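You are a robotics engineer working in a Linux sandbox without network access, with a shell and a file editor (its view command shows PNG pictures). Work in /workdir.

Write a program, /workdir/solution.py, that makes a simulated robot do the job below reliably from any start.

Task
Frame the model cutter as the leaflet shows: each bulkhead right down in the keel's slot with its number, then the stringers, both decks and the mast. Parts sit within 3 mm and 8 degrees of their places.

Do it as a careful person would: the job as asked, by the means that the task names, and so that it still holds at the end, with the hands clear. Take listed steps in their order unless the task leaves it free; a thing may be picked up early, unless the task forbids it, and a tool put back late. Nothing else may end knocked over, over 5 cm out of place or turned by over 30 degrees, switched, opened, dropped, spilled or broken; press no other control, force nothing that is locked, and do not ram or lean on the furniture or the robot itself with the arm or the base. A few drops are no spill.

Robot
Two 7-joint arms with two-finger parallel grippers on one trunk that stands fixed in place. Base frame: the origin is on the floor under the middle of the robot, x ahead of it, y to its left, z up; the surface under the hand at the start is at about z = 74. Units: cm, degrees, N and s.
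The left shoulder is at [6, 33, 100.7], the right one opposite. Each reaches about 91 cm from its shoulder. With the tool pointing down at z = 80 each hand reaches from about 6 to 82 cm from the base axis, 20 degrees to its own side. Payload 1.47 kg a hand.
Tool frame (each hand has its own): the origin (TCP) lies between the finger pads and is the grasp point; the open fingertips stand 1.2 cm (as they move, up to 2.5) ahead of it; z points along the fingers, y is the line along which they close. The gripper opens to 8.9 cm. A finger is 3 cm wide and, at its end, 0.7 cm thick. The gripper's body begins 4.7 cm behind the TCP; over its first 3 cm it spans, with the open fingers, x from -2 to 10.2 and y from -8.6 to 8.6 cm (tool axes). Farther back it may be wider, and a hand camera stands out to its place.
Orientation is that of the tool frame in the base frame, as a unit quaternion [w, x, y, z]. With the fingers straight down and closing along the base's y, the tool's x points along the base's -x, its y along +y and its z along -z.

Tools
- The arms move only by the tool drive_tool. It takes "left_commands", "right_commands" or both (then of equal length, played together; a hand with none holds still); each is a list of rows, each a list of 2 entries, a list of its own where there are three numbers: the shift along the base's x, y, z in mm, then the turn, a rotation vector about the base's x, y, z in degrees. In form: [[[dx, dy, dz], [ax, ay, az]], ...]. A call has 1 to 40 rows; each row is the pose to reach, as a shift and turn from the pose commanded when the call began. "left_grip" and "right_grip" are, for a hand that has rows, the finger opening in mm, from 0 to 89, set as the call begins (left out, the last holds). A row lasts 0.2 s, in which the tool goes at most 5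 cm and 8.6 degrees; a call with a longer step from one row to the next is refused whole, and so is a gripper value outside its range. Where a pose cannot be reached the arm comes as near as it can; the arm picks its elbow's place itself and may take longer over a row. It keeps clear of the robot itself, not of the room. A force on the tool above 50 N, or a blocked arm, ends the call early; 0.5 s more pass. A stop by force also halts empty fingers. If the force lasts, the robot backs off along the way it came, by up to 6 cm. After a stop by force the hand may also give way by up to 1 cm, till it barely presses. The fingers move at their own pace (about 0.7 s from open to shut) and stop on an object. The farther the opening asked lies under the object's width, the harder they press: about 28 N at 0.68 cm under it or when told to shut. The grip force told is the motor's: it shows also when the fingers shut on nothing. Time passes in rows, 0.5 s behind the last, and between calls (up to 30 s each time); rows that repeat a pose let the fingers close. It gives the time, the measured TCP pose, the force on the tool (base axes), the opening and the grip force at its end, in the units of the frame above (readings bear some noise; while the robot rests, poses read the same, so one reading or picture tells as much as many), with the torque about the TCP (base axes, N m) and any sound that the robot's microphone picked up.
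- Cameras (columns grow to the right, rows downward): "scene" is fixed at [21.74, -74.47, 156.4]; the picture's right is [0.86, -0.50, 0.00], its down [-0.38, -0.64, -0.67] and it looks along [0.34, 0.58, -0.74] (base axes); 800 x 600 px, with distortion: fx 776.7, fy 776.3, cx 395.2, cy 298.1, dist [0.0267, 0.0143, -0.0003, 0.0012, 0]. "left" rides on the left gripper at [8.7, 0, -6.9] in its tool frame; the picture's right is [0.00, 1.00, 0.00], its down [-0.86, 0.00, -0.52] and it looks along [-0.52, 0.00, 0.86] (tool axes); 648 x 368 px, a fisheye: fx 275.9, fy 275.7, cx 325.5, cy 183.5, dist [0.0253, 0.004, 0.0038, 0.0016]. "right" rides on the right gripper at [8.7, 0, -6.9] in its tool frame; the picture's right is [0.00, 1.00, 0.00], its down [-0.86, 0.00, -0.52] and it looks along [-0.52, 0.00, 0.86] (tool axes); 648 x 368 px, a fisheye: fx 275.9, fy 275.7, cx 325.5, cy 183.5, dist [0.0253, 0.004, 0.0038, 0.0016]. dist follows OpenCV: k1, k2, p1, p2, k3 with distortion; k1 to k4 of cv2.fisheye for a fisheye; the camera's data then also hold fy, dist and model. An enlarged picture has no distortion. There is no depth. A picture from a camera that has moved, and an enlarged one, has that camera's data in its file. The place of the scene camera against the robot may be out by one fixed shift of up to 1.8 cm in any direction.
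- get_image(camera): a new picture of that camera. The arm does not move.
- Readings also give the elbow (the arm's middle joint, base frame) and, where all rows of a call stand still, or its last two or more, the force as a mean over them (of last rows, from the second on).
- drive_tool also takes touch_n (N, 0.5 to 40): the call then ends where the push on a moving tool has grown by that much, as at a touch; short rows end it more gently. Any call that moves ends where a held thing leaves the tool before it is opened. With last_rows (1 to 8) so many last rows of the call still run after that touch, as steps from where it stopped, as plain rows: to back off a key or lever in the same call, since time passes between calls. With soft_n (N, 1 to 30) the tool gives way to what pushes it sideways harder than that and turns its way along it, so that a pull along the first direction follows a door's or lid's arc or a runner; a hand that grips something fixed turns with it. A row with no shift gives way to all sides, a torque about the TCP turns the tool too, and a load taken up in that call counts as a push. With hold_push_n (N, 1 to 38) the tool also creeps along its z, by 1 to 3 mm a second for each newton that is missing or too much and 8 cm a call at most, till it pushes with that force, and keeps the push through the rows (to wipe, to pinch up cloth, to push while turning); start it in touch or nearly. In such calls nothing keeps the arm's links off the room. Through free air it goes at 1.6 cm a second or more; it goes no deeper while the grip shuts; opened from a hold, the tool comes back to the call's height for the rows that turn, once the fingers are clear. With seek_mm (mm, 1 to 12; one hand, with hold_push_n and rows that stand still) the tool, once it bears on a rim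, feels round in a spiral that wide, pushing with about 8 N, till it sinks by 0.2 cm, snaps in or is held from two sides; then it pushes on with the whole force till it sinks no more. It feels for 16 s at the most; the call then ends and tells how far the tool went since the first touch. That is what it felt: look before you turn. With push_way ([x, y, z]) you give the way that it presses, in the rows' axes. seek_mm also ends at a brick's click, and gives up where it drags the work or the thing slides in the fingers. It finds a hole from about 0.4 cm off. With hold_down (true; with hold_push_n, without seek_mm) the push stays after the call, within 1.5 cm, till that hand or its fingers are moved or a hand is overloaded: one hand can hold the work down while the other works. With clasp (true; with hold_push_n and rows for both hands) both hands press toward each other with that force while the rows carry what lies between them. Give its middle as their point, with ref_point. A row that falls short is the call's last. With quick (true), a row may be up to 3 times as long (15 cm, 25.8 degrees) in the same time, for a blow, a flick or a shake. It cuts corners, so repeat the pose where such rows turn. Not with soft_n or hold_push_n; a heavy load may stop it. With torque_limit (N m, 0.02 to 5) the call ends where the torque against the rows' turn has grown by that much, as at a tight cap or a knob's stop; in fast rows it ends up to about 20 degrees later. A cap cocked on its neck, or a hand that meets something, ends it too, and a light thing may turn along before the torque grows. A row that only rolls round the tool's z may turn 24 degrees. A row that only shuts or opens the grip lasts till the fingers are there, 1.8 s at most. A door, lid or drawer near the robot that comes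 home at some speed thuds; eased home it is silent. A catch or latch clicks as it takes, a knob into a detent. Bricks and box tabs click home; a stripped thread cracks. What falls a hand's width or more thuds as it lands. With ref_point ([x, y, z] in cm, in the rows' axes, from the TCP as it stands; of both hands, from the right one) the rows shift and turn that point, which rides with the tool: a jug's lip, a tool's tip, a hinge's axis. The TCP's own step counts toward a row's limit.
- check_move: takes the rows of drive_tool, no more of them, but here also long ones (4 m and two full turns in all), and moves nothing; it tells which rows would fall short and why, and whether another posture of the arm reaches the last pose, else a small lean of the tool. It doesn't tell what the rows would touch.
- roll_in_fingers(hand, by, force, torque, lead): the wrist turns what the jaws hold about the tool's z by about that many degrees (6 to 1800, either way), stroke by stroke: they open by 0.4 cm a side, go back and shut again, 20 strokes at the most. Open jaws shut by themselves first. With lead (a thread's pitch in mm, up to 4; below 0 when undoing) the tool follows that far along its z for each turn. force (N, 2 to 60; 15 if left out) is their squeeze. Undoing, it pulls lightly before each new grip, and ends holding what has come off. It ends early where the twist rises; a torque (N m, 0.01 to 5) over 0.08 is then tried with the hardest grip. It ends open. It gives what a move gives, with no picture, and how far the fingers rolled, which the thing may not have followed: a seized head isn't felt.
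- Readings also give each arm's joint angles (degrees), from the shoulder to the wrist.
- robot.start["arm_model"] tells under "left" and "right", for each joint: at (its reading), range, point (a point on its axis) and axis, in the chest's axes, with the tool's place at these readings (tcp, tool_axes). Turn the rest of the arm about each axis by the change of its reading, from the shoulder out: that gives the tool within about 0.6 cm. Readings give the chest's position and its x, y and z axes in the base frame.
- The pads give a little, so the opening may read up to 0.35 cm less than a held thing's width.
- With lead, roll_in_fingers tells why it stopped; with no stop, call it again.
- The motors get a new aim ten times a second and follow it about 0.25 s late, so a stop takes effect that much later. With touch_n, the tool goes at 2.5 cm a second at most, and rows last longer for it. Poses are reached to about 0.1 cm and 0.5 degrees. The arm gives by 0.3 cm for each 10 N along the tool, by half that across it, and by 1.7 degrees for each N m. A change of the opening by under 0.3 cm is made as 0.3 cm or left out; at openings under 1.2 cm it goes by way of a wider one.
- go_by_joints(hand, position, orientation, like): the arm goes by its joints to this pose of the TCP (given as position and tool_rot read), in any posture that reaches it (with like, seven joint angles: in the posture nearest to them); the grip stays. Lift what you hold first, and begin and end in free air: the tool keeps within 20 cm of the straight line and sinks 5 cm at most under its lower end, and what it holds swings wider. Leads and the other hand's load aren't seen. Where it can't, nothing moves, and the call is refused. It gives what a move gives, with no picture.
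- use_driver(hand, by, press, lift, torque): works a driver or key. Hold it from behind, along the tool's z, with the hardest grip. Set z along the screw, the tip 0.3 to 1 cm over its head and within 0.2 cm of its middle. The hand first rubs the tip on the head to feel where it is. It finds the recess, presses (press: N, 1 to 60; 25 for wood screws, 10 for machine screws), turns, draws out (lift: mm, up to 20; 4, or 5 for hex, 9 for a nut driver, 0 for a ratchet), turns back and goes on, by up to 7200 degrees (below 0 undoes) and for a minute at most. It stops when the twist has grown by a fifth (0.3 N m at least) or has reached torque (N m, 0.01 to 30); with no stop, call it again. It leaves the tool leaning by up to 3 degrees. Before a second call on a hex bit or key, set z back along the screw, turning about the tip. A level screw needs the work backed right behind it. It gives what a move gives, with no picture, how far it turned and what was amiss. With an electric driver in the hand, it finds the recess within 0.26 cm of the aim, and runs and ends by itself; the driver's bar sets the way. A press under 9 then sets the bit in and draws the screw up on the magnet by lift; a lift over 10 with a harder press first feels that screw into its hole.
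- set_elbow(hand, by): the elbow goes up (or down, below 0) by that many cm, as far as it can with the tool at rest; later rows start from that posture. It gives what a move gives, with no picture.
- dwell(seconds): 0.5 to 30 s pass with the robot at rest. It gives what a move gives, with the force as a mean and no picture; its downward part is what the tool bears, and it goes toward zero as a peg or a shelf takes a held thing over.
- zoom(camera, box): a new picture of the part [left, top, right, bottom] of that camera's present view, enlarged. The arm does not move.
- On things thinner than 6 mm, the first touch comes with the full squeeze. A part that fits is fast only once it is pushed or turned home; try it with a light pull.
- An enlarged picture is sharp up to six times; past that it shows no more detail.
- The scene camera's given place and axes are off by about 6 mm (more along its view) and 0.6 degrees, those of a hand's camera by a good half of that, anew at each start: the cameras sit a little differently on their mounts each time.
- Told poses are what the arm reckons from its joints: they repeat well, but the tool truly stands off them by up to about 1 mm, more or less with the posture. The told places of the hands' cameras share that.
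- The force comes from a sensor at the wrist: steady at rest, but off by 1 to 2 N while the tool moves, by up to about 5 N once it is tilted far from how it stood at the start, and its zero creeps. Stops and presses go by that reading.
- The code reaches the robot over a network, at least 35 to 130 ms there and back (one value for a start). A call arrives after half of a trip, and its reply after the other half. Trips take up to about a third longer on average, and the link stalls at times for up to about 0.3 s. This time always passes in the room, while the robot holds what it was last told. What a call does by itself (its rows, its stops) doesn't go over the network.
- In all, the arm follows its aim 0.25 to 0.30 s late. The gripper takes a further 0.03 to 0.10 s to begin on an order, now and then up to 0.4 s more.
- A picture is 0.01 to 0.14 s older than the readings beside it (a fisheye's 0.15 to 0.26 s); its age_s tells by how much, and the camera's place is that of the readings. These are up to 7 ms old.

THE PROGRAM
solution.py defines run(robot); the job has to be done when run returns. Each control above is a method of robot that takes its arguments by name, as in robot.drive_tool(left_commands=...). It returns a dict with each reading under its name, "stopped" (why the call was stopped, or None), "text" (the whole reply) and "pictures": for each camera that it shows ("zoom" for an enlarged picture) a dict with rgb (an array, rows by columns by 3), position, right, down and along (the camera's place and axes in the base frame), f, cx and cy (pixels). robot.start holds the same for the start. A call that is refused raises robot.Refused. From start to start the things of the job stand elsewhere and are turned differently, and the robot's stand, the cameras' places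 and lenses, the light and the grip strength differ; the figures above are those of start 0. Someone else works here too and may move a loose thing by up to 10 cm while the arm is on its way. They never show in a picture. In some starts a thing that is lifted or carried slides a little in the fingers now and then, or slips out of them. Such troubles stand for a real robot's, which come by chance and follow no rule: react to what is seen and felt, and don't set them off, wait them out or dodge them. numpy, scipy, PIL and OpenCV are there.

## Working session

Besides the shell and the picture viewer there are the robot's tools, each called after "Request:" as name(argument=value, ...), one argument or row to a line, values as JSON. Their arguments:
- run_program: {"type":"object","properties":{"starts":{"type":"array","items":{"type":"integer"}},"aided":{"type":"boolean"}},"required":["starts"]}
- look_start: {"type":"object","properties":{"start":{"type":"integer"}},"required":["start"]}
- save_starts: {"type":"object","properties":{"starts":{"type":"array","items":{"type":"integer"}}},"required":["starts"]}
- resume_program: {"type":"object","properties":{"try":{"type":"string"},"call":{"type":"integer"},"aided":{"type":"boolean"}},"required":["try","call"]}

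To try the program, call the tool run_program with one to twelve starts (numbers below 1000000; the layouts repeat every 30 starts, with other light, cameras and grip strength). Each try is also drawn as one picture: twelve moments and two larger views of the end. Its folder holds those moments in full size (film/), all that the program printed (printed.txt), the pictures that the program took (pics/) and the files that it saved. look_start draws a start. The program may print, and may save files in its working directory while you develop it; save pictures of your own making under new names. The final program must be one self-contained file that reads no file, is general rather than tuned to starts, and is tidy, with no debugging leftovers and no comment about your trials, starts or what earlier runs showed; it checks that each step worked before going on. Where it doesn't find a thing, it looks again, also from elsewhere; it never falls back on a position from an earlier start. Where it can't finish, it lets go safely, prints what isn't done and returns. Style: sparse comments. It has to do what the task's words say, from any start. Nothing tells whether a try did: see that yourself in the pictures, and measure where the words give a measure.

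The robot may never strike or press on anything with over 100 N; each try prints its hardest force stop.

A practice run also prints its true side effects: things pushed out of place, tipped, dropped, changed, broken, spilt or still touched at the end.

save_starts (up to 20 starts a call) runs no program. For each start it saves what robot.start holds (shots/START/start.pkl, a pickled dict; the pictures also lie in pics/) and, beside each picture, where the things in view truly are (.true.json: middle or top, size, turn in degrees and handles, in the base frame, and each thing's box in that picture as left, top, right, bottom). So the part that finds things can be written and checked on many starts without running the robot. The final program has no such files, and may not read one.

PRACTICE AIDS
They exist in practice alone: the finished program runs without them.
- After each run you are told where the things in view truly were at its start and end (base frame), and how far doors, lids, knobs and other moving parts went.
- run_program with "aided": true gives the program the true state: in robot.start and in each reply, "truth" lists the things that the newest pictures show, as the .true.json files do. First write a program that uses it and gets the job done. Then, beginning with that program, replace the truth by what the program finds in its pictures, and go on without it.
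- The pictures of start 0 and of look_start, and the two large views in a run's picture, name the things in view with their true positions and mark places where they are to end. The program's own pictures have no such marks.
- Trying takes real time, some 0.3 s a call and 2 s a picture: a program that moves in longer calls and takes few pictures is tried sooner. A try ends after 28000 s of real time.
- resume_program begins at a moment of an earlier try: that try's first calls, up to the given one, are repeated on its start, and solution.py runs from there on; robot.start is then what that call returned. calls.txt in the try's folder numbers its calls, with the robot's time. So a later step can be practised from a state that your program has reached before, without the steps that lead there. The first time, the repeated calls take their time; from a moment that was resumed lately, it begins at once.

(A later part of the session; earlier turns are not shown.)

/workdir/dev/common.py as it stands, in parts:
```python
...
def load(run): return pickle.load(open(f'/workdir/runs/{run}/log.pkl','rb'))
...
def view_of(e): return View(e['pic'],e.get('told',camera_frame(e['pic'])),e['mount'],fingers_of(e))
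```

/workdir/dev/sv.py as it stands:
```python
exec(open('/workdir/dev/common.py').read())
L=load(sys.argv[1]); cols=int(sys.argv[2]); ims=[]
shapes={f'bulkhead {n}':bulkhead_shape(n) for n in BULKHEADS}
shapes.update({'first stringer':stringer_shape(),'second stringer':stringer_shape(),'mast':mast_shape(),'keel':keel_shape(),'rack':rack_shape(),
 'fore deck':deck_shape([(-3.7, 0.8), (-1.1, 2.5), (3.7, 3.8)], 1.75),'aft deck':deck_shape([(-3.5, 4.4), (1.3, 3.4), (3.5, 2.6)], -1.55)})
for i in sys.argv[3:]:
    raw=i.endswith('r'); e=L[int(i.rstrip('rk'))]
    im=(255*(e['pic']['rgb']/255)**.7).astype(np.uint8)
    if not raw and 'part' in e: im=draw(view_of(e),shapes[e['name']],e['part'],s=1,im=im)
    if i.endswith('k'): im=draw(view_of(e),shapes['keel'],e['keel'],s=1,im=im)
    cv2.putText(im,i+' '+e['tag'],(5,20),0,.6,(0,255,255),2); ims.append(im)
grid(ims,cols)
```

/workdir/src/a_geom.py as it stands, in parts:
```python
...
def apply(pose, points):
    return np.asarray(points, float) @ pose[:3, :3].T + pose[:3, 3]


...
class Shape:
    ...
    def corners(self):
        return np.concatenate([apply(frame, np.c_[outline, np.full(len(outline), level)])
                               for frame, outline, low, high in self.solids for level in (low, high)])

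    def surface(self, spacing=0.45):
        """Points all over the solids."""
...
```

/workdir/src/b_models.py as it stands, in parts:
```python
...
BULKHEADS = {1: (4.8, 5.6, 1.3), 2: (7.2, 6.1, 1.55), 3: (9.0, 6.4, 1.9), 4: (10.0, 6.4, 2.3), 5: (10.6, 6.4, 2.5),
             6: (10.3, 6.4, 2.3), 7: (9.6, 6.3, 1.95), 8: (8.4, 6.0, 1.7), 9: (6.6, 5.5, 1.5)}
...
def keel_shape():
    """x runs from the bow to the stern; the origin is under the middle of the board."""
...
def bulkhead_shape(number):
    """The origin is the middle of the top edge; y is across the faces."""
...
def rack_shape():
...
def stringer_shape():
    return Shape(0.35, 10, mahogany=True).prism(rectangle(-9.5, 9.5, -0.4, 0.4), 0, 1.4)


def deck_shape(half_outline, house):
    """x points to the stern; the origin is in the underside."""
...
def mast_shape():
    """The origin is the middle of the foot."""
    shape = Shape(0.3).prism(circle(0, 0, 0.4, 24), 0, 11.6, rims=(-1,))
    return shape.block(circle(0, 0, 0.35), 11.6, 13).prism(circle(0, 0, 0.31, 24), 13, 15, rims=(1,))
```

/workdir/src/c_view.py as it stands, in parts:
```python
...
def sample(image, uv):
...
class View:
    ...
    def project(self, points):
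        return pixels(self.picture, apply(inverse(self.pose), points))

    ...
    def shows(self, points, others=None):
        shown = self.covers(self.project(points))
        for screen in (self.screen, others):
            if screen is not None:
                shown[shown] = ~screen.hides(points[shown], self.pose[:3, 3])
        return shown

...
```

```bash
cd /workdir && cat dev/common.py dev/why.py dev/mock.py dev/t.py dev/e9.py; ls; ls runs | tail -30; nproc; free -g
```

```text
import pickle,sys,os,time,glob
for f in sorted(glob.glob('/workdir/src/[a-z]_*.py')): exec(compile(open(f).read(),f,'exec'))
np.set_printoptions(precision=3,suppress=True,linewidth=170)
def load(run): return pickle.load(open(f'/workdir/runs/{run}/log.pkl','rb'))
def draw(view,shape,pose,others=None,s=1.5,im=None,crop=None):
    if im is None: im=cv2.resize((255*(view.rgb/255)**.7).astype(np.uint8),None,fx=s,fy=s,interpolation=cv2.INTER_CUBIC)
    e,uv,n=view.trace(shape,pose,others); off,w=view.snap(uv,n,2)
    for p,o,ww in zip(uv,off,w):
        c=(0,255,0) if abs(o)<1 and ww>.3 else (255,0,0)
        cv2.circle(im,tuple((((p+.5)*s-.5)*16).astype(int)),12,c,-1,cv2.LINE_AA,4)
    return im
def grid(ims,cols,f='/workdir/dev/m.png',maxw=2000):
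    h=max(i.shape[0] for i in ims);w=max(i.shape[1] for i in ims);rows=-(-len(ims)//cols)
    W=np.zeros((h*rows,w*cols,3),np.uint8)
    for k,i in enumerate(ims): W[k//cols*h:k//cols*h+i.shape[0],k%cols*w:k%cols*w+i.shape[1]]=i
    if W.shape[1]>maxw: W=cv2.resize(W,None,fx=maxw/W.shape[1],fy=maxw/W.shape[1],interpolation=cv2.INTER_AREA)
    cv2.imwrite(f,W[...,::-1])
def ortho(view,frame,ra,rb,s=60):
    ga=np.arange(ra[0],ra[1],1/s); gb=np.arange(rb[1],rb[0],-1/s)
    P=np.stack(np.broadcast_arrays(ga[None],gb[:,None],0.),-1)
    uv=view.project(apply(frame,P)).astype(np.float32)
    return cv2.remap(view.rgb,uv,None,cv2.INTER_CUBIC),view.covers(uv,1)
def ruled(im,ra,rb,s,step=1.):
    im=(255*(np.clip(im,0,255)/255.)**.7).astype(np.uint8); ov=im.copy()
    for x in np.arange(np.ceil(ra[0]),ra[1],step):
        a=int(round((x-ra[0])*s)); cv2.line(ov,(a,0),(a,im.shape[0]),(0,255,255),1)
        for i in (im,ov): cv2.putText(i,f'{x:g}',(a+2,12),0,.4,(255,255,0))
    for y in np.arange(np.ceil(rb[0]),rb[1],step):
        a=int(round((rb[1]-y)*s)); cv2.line(ov,(0,a),(im.shape[1],a),(0,255,255),1)
        for i in (im,ov): cv2.putText(i,f'{y:g}',(2,a-2),0,.4,(255,255,0))
    return cv2.addWeighted(im,.7,ov,.3,0)
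def shape_fit(views,poses,build,q,keys,reach=2,rounds=2,verbose=True):
    """Refines the parameters of a shape, the views and poses held fixed."""
    q=dict(q)
    for _ in range(rounds):
        s=build(q); counts=[]
        orig=Shape._edge
        def rec(self,a,b,f,g,w=1):
            r=orig(self,a,b,f,g,w); counts.append(len(r)); return r
        Shape._edge=rec; s=build(q); Shape._edge=orig
        def again(qq):
            it=iter(counts)
            def fixed(self,a,b,f,g,w=1):
                n=next(it); rows=np.empty((n,4,3)); rows[:,0]=a+(np.arange(n)[:,None]+.5)/n*(b-a); rows[:,1:]=unit(b-a),f,g; return rows
            Shape._edge=fixed; r=build(qq); Shape._edge=orig; return r.edges[:,0]
        P0=s.edges[:,0]; D=np.stack([(again({**q,k:q[k]+1e-3})-P0)/1e-3 for k in keys],-1)
        idx={tuple(r.ravel().round(6)):i for i,r in enumerate(s.edges)}
        F=[]
        for v,T in zip(views,poses):
            e,uv,n=v.trace(s,T); off,w=v.snap(uv,n,reach)
            F.append((np.array([idx[tuple(r.ravel().round(6))] for r in e],int),n,(uv*n).sum(1)+off,w))
        def res(x):
            P=P0+D@x
            return np.concatenate([(v.project(apply(T,P[i]))*n).sum(1)-t for v,T,(i,n,t,w) in zip(views,poses,F)]),np.concatenate([f[3] for f in F])
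        x=solve(res,np.zeros(len(keys)),np.full(len(keys),.3),reach/2)
        for k,d in zip(keys,x): q[k]+=d
    if verbose: print({k:round(float(q[k]),3) for k in keys})
    return q
def calib(views,shape,pose,mount,reaches=(12,8,4,2),prior=None):
    prior=vec(2,2,.01,.01,.01,3, .5,.5,.5,.6,.6,.6) if prior is None else prior
    x=np.zeros(12); m0=mount.copy()
    for reach in reaches:
        mount[:]=m0@twist(x[6:]); F=[pairs(v,shape,pose@twist(x[:6]),None,reach) for v in views]
        def res(x):
            mount[:]=m0@twist(x[6:]); T=pose@twist(x[:6])
            return np.concatenate([(v.project(apply(T,p))*n).sum(1)-t for v,(p,n,t,w) in zip(views,F)]),np.concatenate([f[3] for f in F])
        x=solve(res,x,prior,reach/2)
    mount[:]=m0@twist(x[6:])
    return pose@twist(x[:6])
def show(T): return np.r_[T[:3,3],rotvec(T)]
import json
def truth(s):
    T={}
    for c in ('scene','left','right'):
        for t in json.load(open(f'/workdir/shots/{s%30}/pics/000_{c}.true.json'))['things']: T[(t['name'],tuple(t['centre']))]=t
    return list(T.values())
def fingers_of(e):
    f=Shape()
    for low,high in hand_boxes(e['opening'])[2:]: f.block(rectangle(low[0]-.1,high[0]+.1,low[1]-.06,high[1]+.06),low[2],high[2]+.1)
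    return Shape().add(f,e['tool'])
def view_of(e): return View(e['pic'],e.get('told',camera_frame(e['pic'])),e['mount'],fingers_of(e))
exec(open('/workdir/dev/mock.py').read())
def world_at(run,idx):
    L=load(run); e=L[idx]; b=world(int(run.split('start')[1])%30)
    hold={'keel':b.keel,'rack':b.rack,'left':b.left,'right':b.right,None:None}
    a=hold[e['hand']]; set_pose(a,e['tool'],opening=e['opening']); set_pose(b.other(a),e['other'][0],opening=e['other'][1])
    for t in [b.keel,b.rack]+b.parts:
        if t.name in e['world']: p,h=e['world'][t.name]; t.put(p,hold[h])
        else: t.holder=t.offset=None
    return b
def why(b,part):
    plan=Plan(b,part); from collections import Counter; C=Counter(); best=[]
    for g in part.grips:
        pose=part.pose@g.tool
        if tilt(pose)>62: C['tilt']+=1; continue
        bx=closing_boxes(g.width,GAPE); p=pose@shift(z=-.25)
        c=clearance(bx,p,plan.points); z=apply(p,box_corners(bx))[:,2].min()-TABLE
        best.append((min(c,z),g.cost,g.width,tilt(pose),c,z))
        if z<.1: C['table']+=1
        elif c<.1: C['clear']+=1
        elif not plan.free(hand_boxes(8.9),pose@shift(z=-HOVER),.5,3): C['hover']+=1
        elif not any(plan.can_take(a,g) for a in b.arms): C['reach']+=1
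        else: C['ok']+=1
    print(part.name,dict(C)); print(np.array(sorted(best,reverse=True)[:5]))
if __name__=='__main__' and len(sys.argv)==1:
  for idx,n,p in ((48,2,[44.98,-13.57,76.53,-66.8,-73.65,73.54]),(55,3,[61.83,-12.68,81.3,-0.48,126.87,-127.27]),(62,4,[49.41,-14.63,76.75,-72.94,-12.57,43.13])):
    b=world_at('017_start6',idx); part=b.bulkheads[n-1]; part.put(twist(np.array(p))); print(part.pose[:3]); why(b,part)
exec(open('/workdir/dev/common.py').read())
LOG=[{},{}]
VERB=False
def note(*a):
    if VERB: print(*a)
WORDS='one two three four five six seven eight nine'.split()
class Fake:
    class Refused(Exception): pass
    def __init__(s,start): s.start=pickle.load(open(f'/workdir/shots/{start}/start.pkl','rb'))
def set_pose(arm,goal,angles=None,opening=None):
    x,y,z,w=Rotation.from_matrix(goal[:3,:3]).as_quat()
    arm.readings[arm.side+'_position']=goal[:3,3].copy(); arm.readings[arm.side+'_tool_rot']=[w,x,y,z]; arm.aim=goal
    a=angles if angles is not None else arm.chain.posture(goal)
    if a is not None: arm.readings[arm.side+'_joint angles']=a
    if opening is not None: arm.readings[arm.side+'_gripper_width']=opening
def _move(s,goal,opening=None,**k): set_pose(s,goal,opening=opening)
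Arm.move=_move
Arm.swing=lambda s,goal,angles: set_pose(s,goal,angles)
def _grip(s,o): s.readings[s.side+'_gripper_width']=o
Arm.grip=_grip
def world(start):
    b=Builder(Fake(start)); T=truth(start); by=lambda n:[t for t in T if n in t['name']]
    def place(thing,t,holder=None,yaw=0):
        R=turn(Z,t['yaw']+yaw); p=shift(*t['centre'])@R@shift(*-thing.middle); p[2,3]=t['foot_top_z'][0]-thing.corners[:,2].min(); thing.put(p,holder)
    place(b.keel,by('cutter keel')[0])
    at={n:shift(x,y,0.8+BULKHEADS[n][1]) for x,col in zip((-11.8,0,11.8),((6,3,7),(1,9,2),(8,4,5))) for y,n in zip((-4.8,0,4.8),col)}
    if by('bulkhead rack'): place(b.rack,by('bulkhead rack')[0])
    else:
        n=[n for n in at if by('number '+WORDS[n-1])][0]; place(b.bulkheads[n-1],by('number '+WORDS[n-1])[0]); b.rack.put(b.bulkheads[n-1].pose@inverse(at[n]))
    for n,p in enumerate(b.bulkheads,1): p.put(b.rack.pose@at[n],b.rack)
    b.mast.put(b.rack.pose@SOCKET,b.rack)
    for p,t in zip(b.stringers,by('stringer')): place(p,t)
    for p,n,dy in zip(b.decks,('fore deck','aft deck'),(26,-28)):
        if by(n): place(p,by(n)[0])
        else: p.put(flat(b.rack.pose[0,3],b.rack.pose[1,3]+dy,TABLE,start*50))
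    def grasp(arm,part,grip):
        set_pose(arm,part.pose@grip.tool,opening=grip.width); part.holder,part.offset=arm,inverse(grip.tool); part.gripped=part.offset; part.measured=False; b.trail.append(f'{arm.side[0]}{grip.cost:.1f}/{tilt(arm.pose):.0f}'); return True
    def measure(arm,part):
        helper=b.other(arm); ok=b.viewpoint(helper,part.centre,28,sorted(heading(arm.pose[:3,1])+np.arange(0,360,30),key=lambda y:abs(wrap(y-heading(part.centre-helper.shoulder))))[:5],22)
        b.trail.append('m' if ok else 'NOVIEW'); part.in_doubt=False; part.measured=True
    b.ground=cv2.convexHull(np.float32(b.obstacles()[:,:2])); b.trail=[]; b.grasp=grasp; b.measure=measure
    b.locate=b.steady=b.sight=b.seated=lambda *a:True
    return b
Arm.look=lambda s,p=None: None
def carry(b,part,n=8):
    b.trail=[]; t=time.time()
    try:
        for _ in range(n):
            b.advance(part)
            if part.holder is b.keel: break
    except Trouble as e: b.trail.append('FAIL '+str(e))
    return ','.join(b.trail)+(f' {time.time()-t:.0f}s' if time.time()-t>5 else '')
exec(open('/workdir/dev/mock.py').read())
for s in map(int,sys.argv[1:]):
    try: b=world(s)
    except IndexError: print(s,'no truth'); continue
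    print(s,' '.join(carry(b,p) for p in b.parts),flush=True)
def run(robot):
    def job(b):
        b.survey()
        seed=int(abs(b.keel.pose[0,3])*1000)
        with_drops(b,{'bulkhead 1':['way'],'bulkhead 2':['lift'],'bulkhead 3':['hover'],'bulkhead 4':['way']},seed)
        for part in b.parts[:4]:
            try:
                for _ in range(9):
                    try: b.advance(part)
                    except Trouble as t:
                        note('TROUBLE',t); b.regroup(part)
                        if str(t).startswith(('no hand','cannot find')): break
                    if part.holder is b.keel: break
            finally: save()
            if part.holder in b.arms: return
    dev_run(robot,job)
dev
old
pics
runs
shots
solution.py
src
start0
011_start0
012_start0
013_start16
013_start24
014_start0
014_start1
014_start2
014_start3
014_start4
014_start5
014_start6
014_start7
015_start16
015_start4
015_start7
016_start4
016_start7
017_start1
017_start6
018_start22
018_start3
018_start4
018_start7
019_start3
020_start1
020_start14
020_start16
020_start22
020_start3
020_start4
2
               total        used        free      shared  buff/cache   available
Mem:               3           0           2           0           1           3
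Swap:              0           0           0
```

```bash
cd /workdir && for s in 1 3 4 14 16 22; do echo == $s; grep -nE "SEATED (first|second|mast|fore|aft)|push|TROUBLE" runs/020_start$s/notes.txt | awk '/stringer|mast|deck|TROUBLE/ || 0' | head -24 | cut -c1-130; done
```

```text
== 1
90:[43 385] TROUBLE the bulkhead 6 was not lifted: stopped in row 9 (right hand): the held thing left the tool; the commanded pose
114:[57 531] TROUBLE the bulkhead 6 has slipped out
184:[93 882] SEATED first stringer 0.88 [-0.39 -0.06 -0.51 0.01 -0.14 -0.1]
185:[93 882] TROUBLE the first stringer does not show in its place
210:[162 1409] TROUBLE no hand can take the first stringer
215:[174 1504] TROUBLE no hand can take the first stringer
226:[201 1743] TROUBLE no hand can take the first stringer
237:[228 1973] TROUBLE no hand can take the first stringer
345:[260 2405] TROUBLE the second stringer is not as it was
553:[327 3280] TROUBLE the second stringer is not as it was
565:[357 3524] TROUBLE no hand can take the first stringer
577:[387 3762] TROUBLE no hand can take the first stringer
588:[414 3987] TROUBLE no hand can take the first stringer
593:[426 4070] TROUBLE no hand can take the first stringer
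899:[544 5490] TROUBLE no hand can take the first stringer
1173:[649 6886] TROUBLE no hand can take the second stringer
1185:[679 7172] TROUBLE no hand can take the second stringer
1189:[688 7252] TROUBLE no hand can take the second stringer
1202:[721 7560] TROUBLE no hand can take the second stringer
1313:[763 8101] SEATED first stringer 0.90 [0.02 0.04 0 -0 -0.02 -0.06]
1325:[793 8382] TROUBLE no hand can take the second stringer
1337:[823 8654] TROUBLE no hand can take the second stringer
1342:[835 8745] TROUBLE no hand can take the second stringer
1354:[865 9003] TROUBLE no hand can take the second stringer
== 3
181:[86 721] SEATED first stringer 0.91 [0.01 -0.02 0.01 0.06 -0.17 0.12]
193:[93 784] SEATED second stringer 0.85 [0.01 -0.05 0 0.12 -0.05 0.16]
194:[94 793] SEATED first stringer 0.88 [0.09 -0.14 -0.19 -0.02 0.01 -0.05]
195:[94 793] SEATED second stringer 0.95 [0.03 -0.1 -0.09 -0.15 0.11 0.07]
196:[95 800] SEATED first stringer 0.94 [0.1 -0.01 -0.09 -0.09 -0.12 -0.08]
205:[99 840] SEATED fore deck 0.97 [-0.03 0 0 -0.02 0.06 -0.24]
217:[106 901] SEATED aft deck 0.99 [0.04 0 0 -0.09 0.08 0.01]
218:[107 907] SEATED fore deck 0.95 [-0.03 -0 -0.01 -0.1 0.03 -0.25]
219:[108 912] SEATED first stringer 0.88 [0.08 -0.13 -0.19 -0.02 0 -0.05]
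220:[108 912] SEATED second stringer 0.97 [0.02 -0.1 -0.09 -0.15 0.12 0.06]
221:[109 916] SEATED aft deck 0.94 [0.03 -0.01 0 -0.2 0.18 0.04]
231:[113 959] SEATED mast 0.81 [-0.5 -0.01 -0 0.09 -0 0]
232:[113 959] TROUBLE the mast does not show in its place
241:[129 1071] TROUBLE the mast is not as it was
244:[132 1089] TROUBLE no hand can take the mast
256:[164 1317] TROUBLE no hand can take the mast
259:[170 1362] TROUBLE no hand can take the mast
262:[176 1408] TROUBLE no hand can take the mast
263:[177 1414] SEATED fore deck 0.95 [-0.03 -0 -0.01 -0.11 0.02 -0.25]
264:[178 1419] SEATED first stringer 0.82 [0.1 -0.13 -0.19 -0.04 0.07 -0.08]
265:[178 1419] SEATED second stringer 0.77 [0.02 -0.03 -0 -0.04 -0.19 0.29]
266:[179 1423] SEATED aft deck 0.93 [0.03 -0.01 -0 -0.22 0.17 0.03]
267:[180 1430] SEATED first stringer 0.85 [0.05 -0.05 -0.03 -0.01 -0.11 -0.07]
272:[192 1530] TROUBLE no hand can take the mast
== 4
74:[39 316] TROUBLE the bulkhead 4 was not lifted: stopped in row 6 (right hand): the held thing left the tool; the commanded pose
157:[76 703] TROUBLE the first stringer is not as it was
173:[89 815] SEATED first stringer 0.56 [-0.07 -0.08 -0.7 -0.05 -0.03 -0.39]
174:[89 815] TROUBLE the first stringer does not show in its place
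188:[127 1109] TROUBLE no hand can take the first stringer
195:[144 1229] TROUBLE no hand can take the first stringer
204:[168 1411] TROUBLE no hand can take the first stringer
213:[189 1572] TROUBLE no hand can take the first stringer
222:[193 1630] SEATED second stringer 0.83 [0.19 0.02 -0.1 -0.04 -0.09 -0.04]
223:[194 1641] SEATED second stringer 0.74 [0.18 0.01 -0 0.04 0.04 -0.03]
228:[206 1742] TROUBLE no hand can take the first stringer
234:[213 1801] TROUBLE the first stringer is not as it was
237:[219 1855] TROUBLE no hand can take the first stringer
242:[226 1913] TROUBLE the first stringer is not as it was
247:[238 2011] TROUBLE no hand can take the first stringer
252:[245 2065] TROUBLE the first stringer is not as it was
257:[254 2144] TROUBLE no hand can take the first stringer
258:[255 2153] SEATED second stringer 0.71 [0.14 0.13 -0.29 0.04 0.01 -0.04]
259:[256 2159] SEATED second stringer 0.74 [0.17 -0.1 -0.2 -0.09 0.04 -0.1]
264:[263 2212] TROUBLE the first stringer is not as it was
269:[270 2270] TROUBLE the first stringer is not as it was
275:[277 2335] TROUBLE the first stringer is not as it was
280:[284 2394] TROUBLE the first stringer is not as it was
285:[297 2488] SEATED second stringer 0.76 [0.17 0.05 -0.1 0.08 -0.02 -0.02]
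== 14
157:[65 625] SEATED first stringer 0.65 [0 0.01 -0 -0.03 -0.06 0.14]
167:[69 671] SEATED second stringer 0.94 [-0.01 0.02 -0 -0.04 -0.04 -0.14]
168:[70 679] SEATED first stringer 0.88 [-0 -0.08 -0.11 -0.15 0.1 -0.09]
169:[70 679] SEATED second stringer 0.78 [0.01 0.02 0 0.07 0.03 -0.11]
178:[74 724] SEATED fore deck 0.99 [0.01 0.06 -0.01 0.02 -0 -0.22]
187:[78 765] SEATED aft deck 1.00 [0.01 0.05 0.02 0.04 -0.06 -0.15]
188:[79 773] SEATED fore deck 0.96 [0.02 0.06 -0.01 -0.05 0.02 -0.21]
189:[80 782] SEATED first stringer 0.88 [0.01 -0.08 -0.11 -0.16 0.07 -0.08]
190:[80 782] SEATED second stringer 0.83 [-0 0.02 0 0.08 0.05 -0.1]
191:[81 787] SEATED aft deck 0.96 [0.02 0.02 0.01 -0.02 0.06 -0.17]
201:[85 827] SEATED mast 0.84 [-0 0 -0 0.02 -0.09 0]
202:[86 834] SEATED fore deck 0.95 [0.01 0.05 -0 -0.01 -0.01 -0.2]
203:[87 843] SEATED first stringer 0.87 [0.02 -0.08 -0.11 -0.16 0.08 -0.1]
204:[87 843] SEATED second stringer 0.91 [-0.01 0.03 -0.01 0.18 -0.01 -0.16]
205:[87 843] SEATED mast 0.83 [-0.03 0.01 -0 -0.02 -0.08 -0.01]
206:[88 851] SEATED aft deck 0.96 [0.02 0.02 0.02 -0.01 0.05 -0.15]
== 16
169:[77 716] SEATED first stringer 0.88 [-0.01 -0.02 -0.01 0.04 0.13 0.06]
178:[81 757] SEATED second stringer 0.79 [0 0.03 0 -0.07 0.01 -0.21]
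179:[82 762] SEATED first stringer 0.91 [-0 0.08 -0.1 0.15 -0.08 -0.04]
180:[82 762] SEATED second stringer 0.90 [-0.05 0.05 -0.03 0.24 -0.06 -0.22]
189:[86 803] SEATED fore deck 1.00 [-0.03 0.04 -0 0.05 -0.03 0.2]
198:[90 844] SEATED aft deck 0.95 [0.01 0.07 0.02 -0.01 0.02 0.09]
199:[91 849] SEATED fore deck 0.96 [-0.04 0.04 0.01 -0.11 0.01 0.1]
200:[92 854] SEATED first stringer 0.89 [-0 0.08 -0.11 0.13 -0.07 -0.03]
201:[92 854] SEATED second stringer 0.88 [-0.05 0.05 -0.03 0.24 -0.07 -0.21]
202:[93 859] SEATED aft deck 0.93 [0 0.04 0.01 -0.15 0.15 0.11]
212:[97 897] SEATED mast 0.88 [0 0 -0 0.01 0.05 -0]
213:[98 901] SEATED fore deck 0.96 [-0.04 0.04 0.01 -0.11 0.03 0.11]
214:[99 906] SEATED first stringer 0.85 [-0 0.04 -0.02 0.09 0.15 0.05]
215:[99 906] SEATED second stringer 0.84 [-0.02 0.02 -0 0.04 0.18 -0.01]
216:[99 906] SEATED mast 0.86 [0.2 -0.09 -0.1 0 -0.04 0]
217:[100 913] SEATED aft deck 0.93 [0 0.04 0.01 -0.14 0.14 0.12]
== 22
159:[72 696] SEATED first stringer 0.75 [0 -0.01 -0 0.01 -0.03 0.08]
165:[73 729] TROUBLE the robot refused a move: it found no way there; nothing moved
168:[73 732] TROUBLE the robot refused a move: it found no way there; nothing moved
171:[73 735] TROUBLE the robot refused a move: it found no way there; nothing moved
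174:[73 738] TROUBLE the robot refused a move: it found no way there; nothing moved
175:[74 762] SEATED first stringer 0.76 [-0.04 -0.08 -0.2 -0.12 0.11 0.08]
191:[87 875] SEATED second stringer 0.86 [0.03 0.01 -0.2 -0.02 -0.13 -0.18]
192:[88 880] SEATED first stringer 0.86 [-0.04 -0.1 -0.1 -0.13 0.08 -0.03]
193:[88 880] SEATED second stringer 0.84 [-0.04 0.01 -0.01 0.05 0.2 0.06]
202:[92 921] SEATED fore deck 0.99 [-0.01 0.03 -0.01 -0 0.02 -0.08]
211:[96 959] SEATED aft deck 0.98 [0.04 0.03 0.01 -0.05 -0.11 -0.01]
212:[97 967] SEATED fore deck 0.94 [-0.01 0.02 0.01 -0.05 0.02 -0.1]
213:[98 971] SEATED first stringer 0.87 [-0.06 -0.09 -0.1 -0.14 0.1 -0.03]
214:[98 971] SEATED second stringer 0.86 [-0.04 0 -0.01 0 0.2 0.05]
215:[99 976] SEATED aft deck 0.94 [0.03 0.02 0.01 -0.18 0.18 -0.01]
225:[103 1018] SEATED mast 0.80 [-0 -0.02 -0 0.11 -0.06 -0.01]
226:[104 1026] SEATED fore deck 0.94 [-0.01 0.02 0.01 -0.04 0.02 -0.1]
227:[105 1029] SEATED first stringer 0.87 [-0.06 -0.1 -0.1 -0.12 0.06 -0.02]
228:[105 1029] SEATED second stringer 0.91 [-0.05 0.02 -0.04 -0 0.19 0.03]
229:[105 1029] SEATED mast 0.89 [-0.03 -0.06 0.3 0.02 -0.09 0.01]
230:[106 1035] SEATED aft deck 0.94 [0.03 0.02 0.01 -0.2 0.18 -0.02]
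231:[107 1041] SEATED mast 0.81 [-0.02 -0 -0 0.03 -0.2 -0.01]
```

```bash
cd /workdir && python dev/sv.py 020_start1 3 92 93 94r 95r 96r 93r && ls runs/020_start1 | head
```

```text
calls.txt
film
film.png
log.pkl
notes.txt
pics
printed.txt
solution.py
```

View /workdir/dev/m.png

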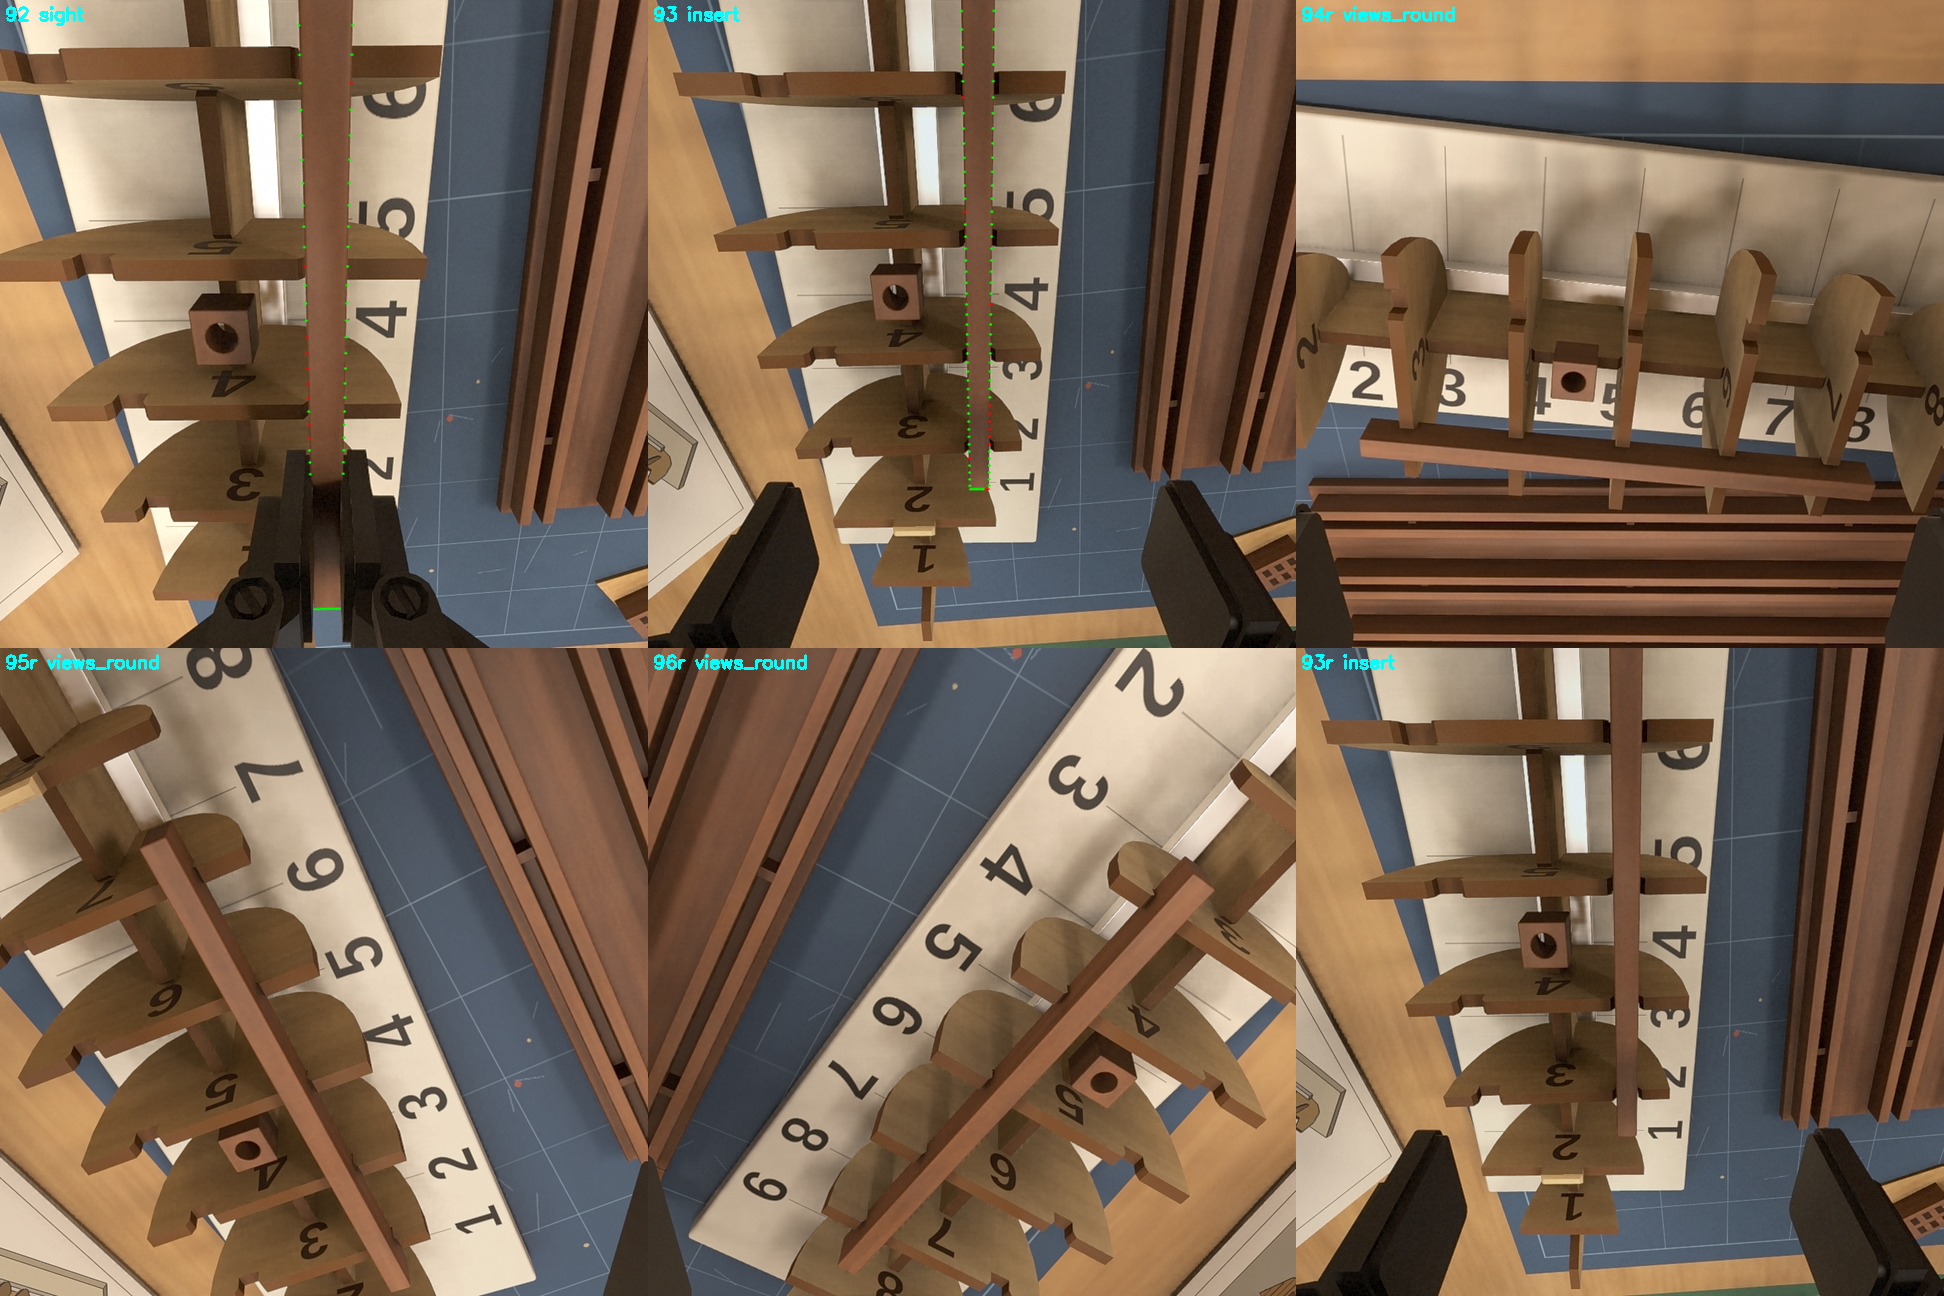

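```bash
cd /workdir && cp -r src old/src3 && cat > dev/col.py <<'E'
exec(open('/workdir/dev/common.py').read())
shapes={f'bulkhead {n}':bulkhead_shape(n) for n in BULKHEADS}
shapes.update({'first stringer':stringer_shape(),'second stringer':stringer_shape(),'mast':mast_shape(),'keel':keel_shape(),'rack':rack_shape(),
 'fore deck':deck_shape([(-3.7, 0.8), (-1.1, 2.5), (3.7, 3.8)], 1.75),'aft deck':deck_shape([(-3.5, 4.4), (1.3, 3.4), (3.5, 2.6)], -1.55)})
def chroma(c): l=np.log(c+3); return np.stack([l[...,0]-l[...,1],l[...,2]-l[...,1]],-1)
def col(v,P,others=None):
    P=P[v.shows(P,others)]
    return np.median(chroma(sample(v.rgb,v.project(P))),0) if len(P)>5 else np.full(2,np.nan)
board=np.array([(x,y,1.5) for x in np.arange(-20,20,1.3) for y in (-6,-4,4,6)])
for run in ('020_start14','020_start16','020_start22','018_start7','020_start3','018_start4'):
    L=load(run)[:120]; W={}
    for e in L:
        if e['tag']=='calibrate':
            W.setdefault(e['hand'],[]).append(col(view_of(e),apply(e['world']['keel'][0],board)))
    print(run,{h:(np.mean(w,0).round(2),np.std(w,0).round(2)) for h,w in W.items()})
    out={}
    for e in L:
        if e['tag'] in('locate','insert') and 'part' in e:
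            s=shapes[e['name']]; P=apply(e['part'],s.surface()); c=apply(e['part'],s.corners().mean(0))
            P=P*0.9+0.1*c if 'bulk' in e['name'] or 'deck' in e['name'] else P
            out.setdefault(e['name'].split()[0 if 'bulk' in e['name'] else -1],[]).append(col(view_of(e),P)-np.mean(W[e['hand']],0))
    for k,v in out.items(): print('   ',k,np.nanmean(v,0).round(2),np.nanstd(v,0).round(2))
E
python dev/col.py; python -c "import cv2;print(cv2.__version__)"; python dev/sv.py 020_start3 3 112 113 114r 115r 116r 111; grep -n -A8 "PICK mast" runs/020_start3/notes.txt | head -12 | cut -c1-150
```

```text
020_start14 {'left': (array([ 0.11, -0.21], dtype=float32), array([0.04, 0.01], dtype=float32)), 'right': (array([ 0.13, -0.22], dtype=float32), array([0.01, 0.02], dtype=float32))}
    bulkhead [ 0.43 -0.44] [0.02 0.05]
    stringer [ 0.37 -0.24] [0.02 0.04]
    deck [ 0.36 -0.37] [0.04 0.02]
    mast [ 0.21 -0.31] [0.01 0.01]
020_start16 {'left': (array([ 0.17, -0.22], dtype=float32), array([0.01, 0.02], dtype=float32)), 'right': (array([ 0.17, -0.26], dtype=float32), array([0.02, 0.02], dtype=float32))}
    bulkhead [ 0.43 -0.47] [0.02 0.05]
    stringer [ 0.35 -0.26] [0.03 0.09]
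    deck [ 0.31 -0.34] [0.03 0.03]
    mast [ 0.22 -0.35] [0.01 0.02]
020_start22 {'left': (array([ 0.16, -0.17], dtype=float32), array([0.01, 0.01], dtype=float32)), 'right': (array([ 0.16, -0.2 ], dtype=float32), array([0.02, 0.02], dtype=float32))}
    bulkhead [ 0.44 -0.43] [0.02 0.05]
    stringer [ 0.38 -0.26] [0.02 0.05]
    deck [ 0.33 -0.33] [0.03 0.03]
    mast [ 0.24 -0.37] [0.04 0.05]
018_start7 {'left': (array([ 0.19, -0.18], dtype=float32), array([0.01, 0.01], dtype=float32)), 'right': (array([ 0.11, -0.15], dtype=float32), array([0.02, 0.02], dtype=float32))}
    bulkhead [ 0.39 -0.42] [0.05 0.06]
    stringer [ 0.36 -0.24] [0.02 0.05]
    deck [ 0.33 -0.37] [0.02 0.07]
    mast [ 0.23 -0.36] [0.02 0.03]
020_start3 {'left': (array([ 0.19, -0.22], dtype=float32), array([0.  , 0.01], dtype=float32)), 'right': (array([ 0.21, -0.22], dtype=float32), array([0.02, 0.02], dtype=float32))}
    bulkhead [ 0.41 -0.44] [0.02 0.05]
    stringer [ 0.34 -0.19] [0.03 0.06]
    deck [ 0.32 -0.38] [0.03 0.04]
    mast [ 0.19 -0.27] [0.06 0.07]
018_start4 {'left': (array([ 0.14, -0.23], dtype=float32), array([0.01, 0.02], dtype=float32)), 'right': (array([ 0.18, -0.24], dtype=float32), array([0.02, 0.01], dtype=float32))}
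    bulkhead [ 0.38 -0.41] [0.04 0.05]
4.12.0
222:[109 916] PICK mast right 0.00 0.80 [0 0 11.78 0 180 0] 0.00
223-[110 922] locate mast 0.91 [0.03 -0.12 0 -0.11 0.05 0.02]
224-[110 922]   rack 0.80 [-0.01 -0.26 0 -0.05 -0 0.42]
225-[110 931] grasp None 0.80 0.80 [-0.05 0.02 -0.05 0.11 0.05 -0.03] [0 0.1 0.7]
226-[111 942] held mast 0.80 [-0 -0.05 -0.02 -0.2 0.08 -0]
227-[111 942]   keel 0.89 [0.07 0.16 0 -0.02 0.01 0.14]
228-[112 946] held mast 0.88 [-0 -0.05 -0.02 -0.24 0.07 -0]
229-[112 946]   keel 0.88 [-0.01 -0 0.02 0 0 0.03]
230-[112 954]   push [0 0] 0.00 [0.14 -0.07 -0.03 0.07 -0.27 -0.19] [-0.1 0.1 1] True
--
239:[128 1057] PICK mast right 3.05 0.80 [1.61 0 2.75 -68.88 -0 166.3] 28.81
240-[129 1071] locate mast 0.20 [0.47 0.11 0.14 0.02 0 -0.04]
```

View /workdir/dev/m.png

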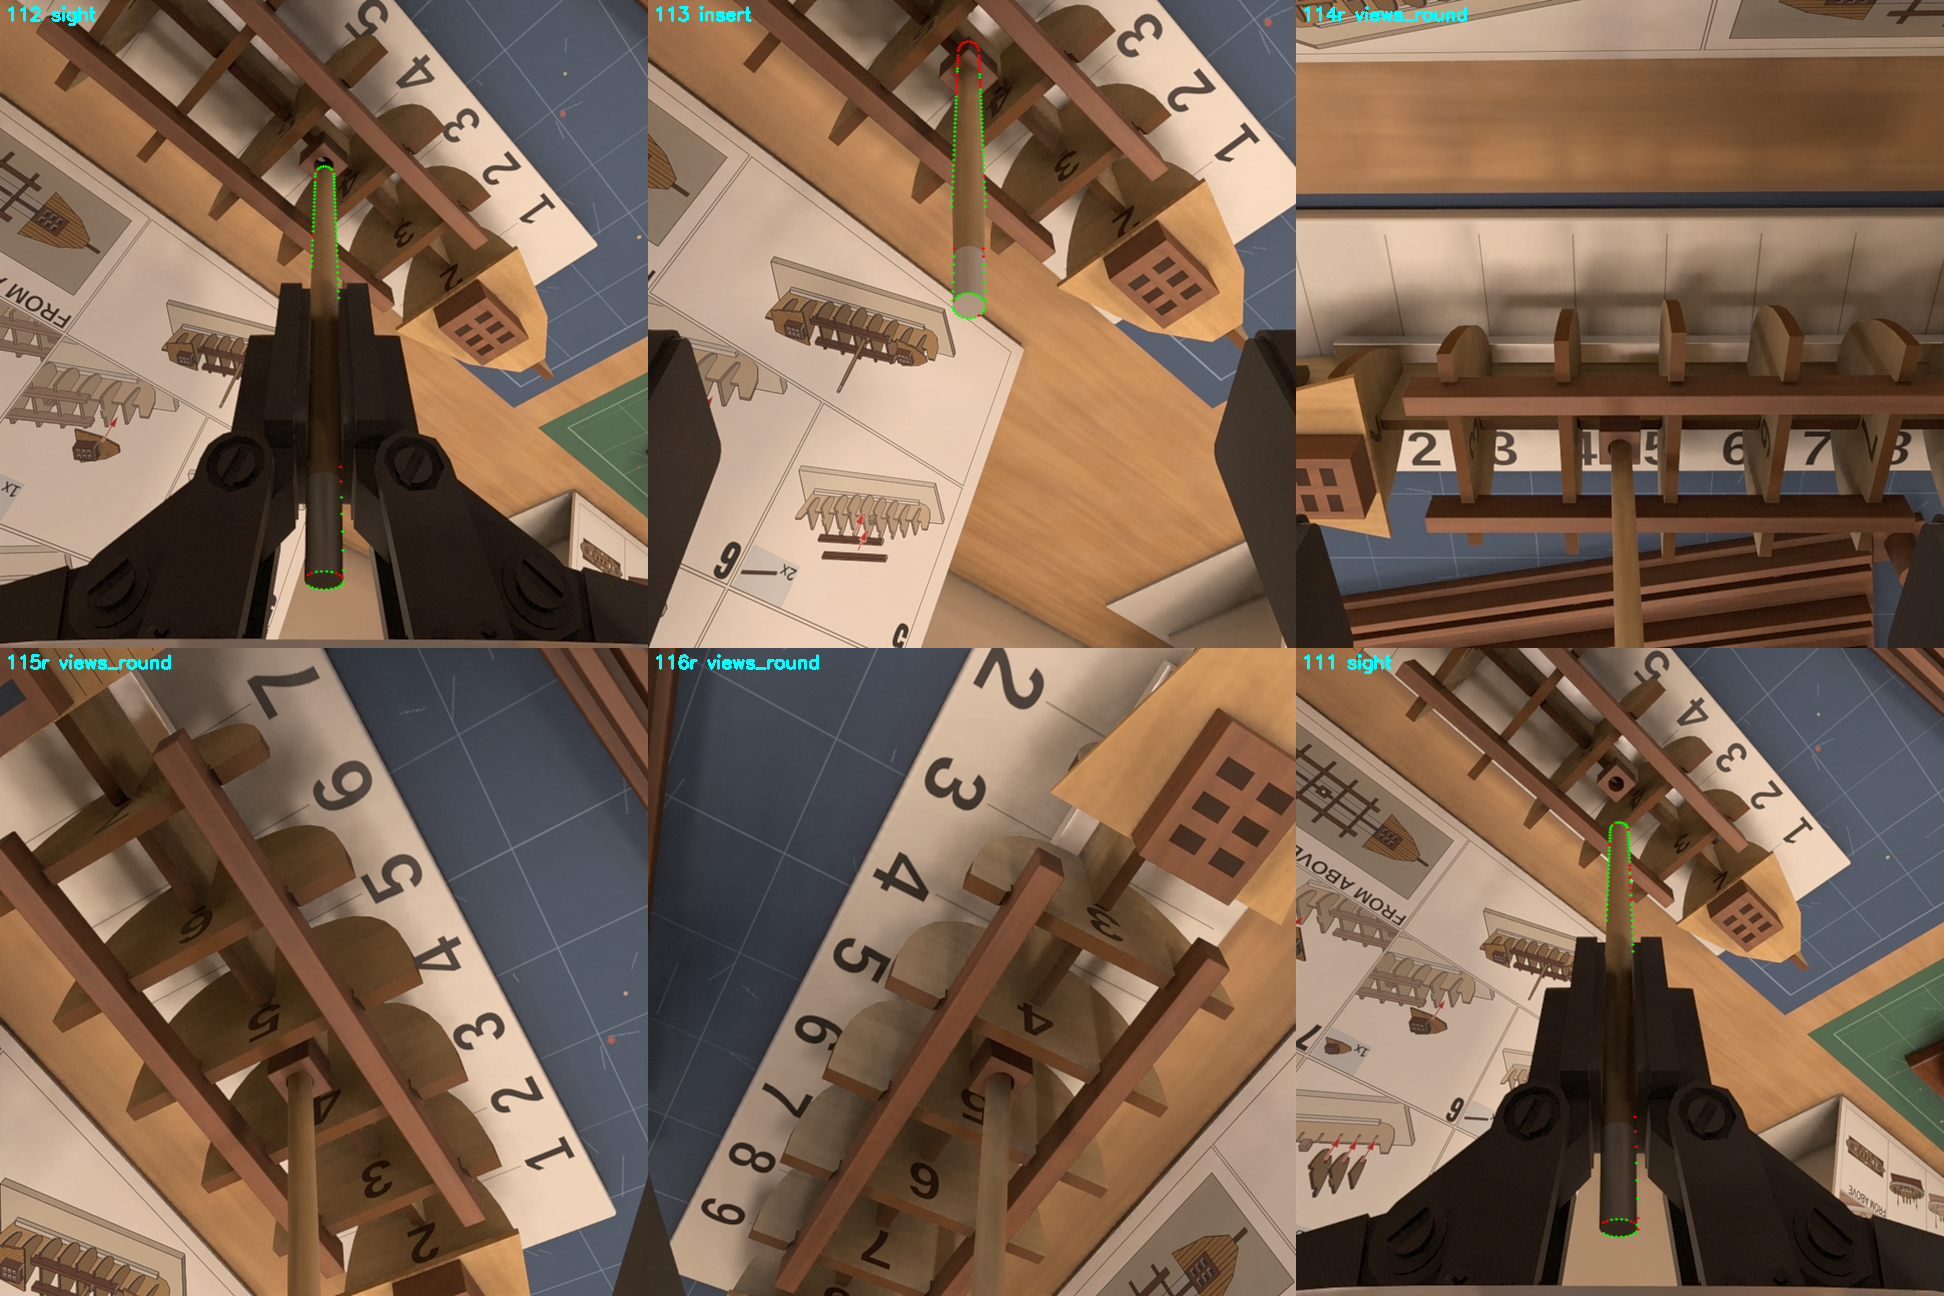

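```bash
cd /workdir && cat > dev/col2.py <<'E'
exec(open('/workdir/dev/common.py').read())
def chroma(c): l=np.log(c+3); return np.stack([l[...,0]-l[...,1],l[...,2]-l[...,1]],-1)
def at(run,i,**pts):
    im=load(run)[i]['pic']['rgb'].astype(np.float32)
    for k,ps in pts.items(): print(run,i,k,[chroma(im[y-2:y+3,x-2:x+3].mean((0,1))).round(2).tolist() for x,y in ps])
np.set_printoptions(precision=2)
at('020_start3',113,mast=[(320,120),(320,170),(320,220)],top=[(320,262),(320,305)],deck=[(470,250),(570,290)],house=[(470,275)],table=[(450,450),(420,560)],leaf=[(200,400),(100,220)],mat=[(620,60),(630,300)],stringer=[(200,85),(470,125)],face=[(395,150),(455,205)],board=[(600,130)])
at('020_start3',115,mast=[(302,500),(305,600)],stringer=[(220,170),(100,370)],face=[(160,300),(260,370),(350,560)],rack=[(630,60)],mat=[(500,200)])
at('020_start1',95,stringer=[(250,350),(330,510)],face=[(130,350),(180,430),(250,560)],rack=[(580,100),(500,180),(620,300)],mat=[(400,200)],board=[(400,450)],table=[(30,520)])
at('020_start1',94,table=[(300,40),(100,30)],stringer=[(300,450),(300,465)],rack=[(300,540),(300,575)])
E
python dev/col2.py | sed 's/0000[0-9]*//g; s/9999[0-9]*//g'
```

```text
020_start3 113 mast [[0.49, -0.68], [0.49, -0.64], [0.49, -0.66]]
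020_start3 113 top [[0.3, -0.3], [0.23, -0.23]]
020_start3 113 deck [[0.68, -0.8], [0.50, -0.62]]
020_start3 113 house [[0.57, -0.41]]
020_start3 113 table [[0.49, -0.62], [0.46, -0.61]]
020_start3 113 leaf [[0.18, -0.15], [0.18, -0.17]]
020_start3 113 mat [[-0.1, 0.18], [-0.10, 0.18]]
020_start3 113 stringer [[0.61, -0.46], [0.52, -0.36]]
020_start3 113 face [[0.47, -0.81], [0.47, -0.72]]
020_start3 113 board [[0.21, -0.17]]
020_start3 115 mast [[0.50, -0.70], [0.5, -0.6]]
020_start3 115 stringer [[0.57, -0.41], [0.46, -0.57]]
020_start3 115 face [[0.50, -0.8], [0.50, -0.75], [0.5, -0.68]]
020_start3 115 rack [[0.54, -0.36]]
020_start3 115 mat [[-0.10, 0.18]]
020_start1 95 stringer [[0.49, -0.37], [0.56, -0.46]]
020_start1 95 face [[0.46, -0.73], [0.43, -0.64], [0.56, -0.67]]
020_start1 95 rack [[0.46, -0.34], [0.49, -0.37], [0.47, -0.34]]
020_start1 95 mat [[-0.14, 0.15]]
020_start1 95 board [[0.12, -0.17]]
020_start1 95 table [[0.41, -0.56]]
020_start1 94 table [[0.37, -0.55], [0.37, -0.47]]
020_start1 94 stringer [[0.62, -0.68], [0.46, -0.36]]
020_start1 94 rack [[0.47, -0.37], [0.8, -0.91]]
```

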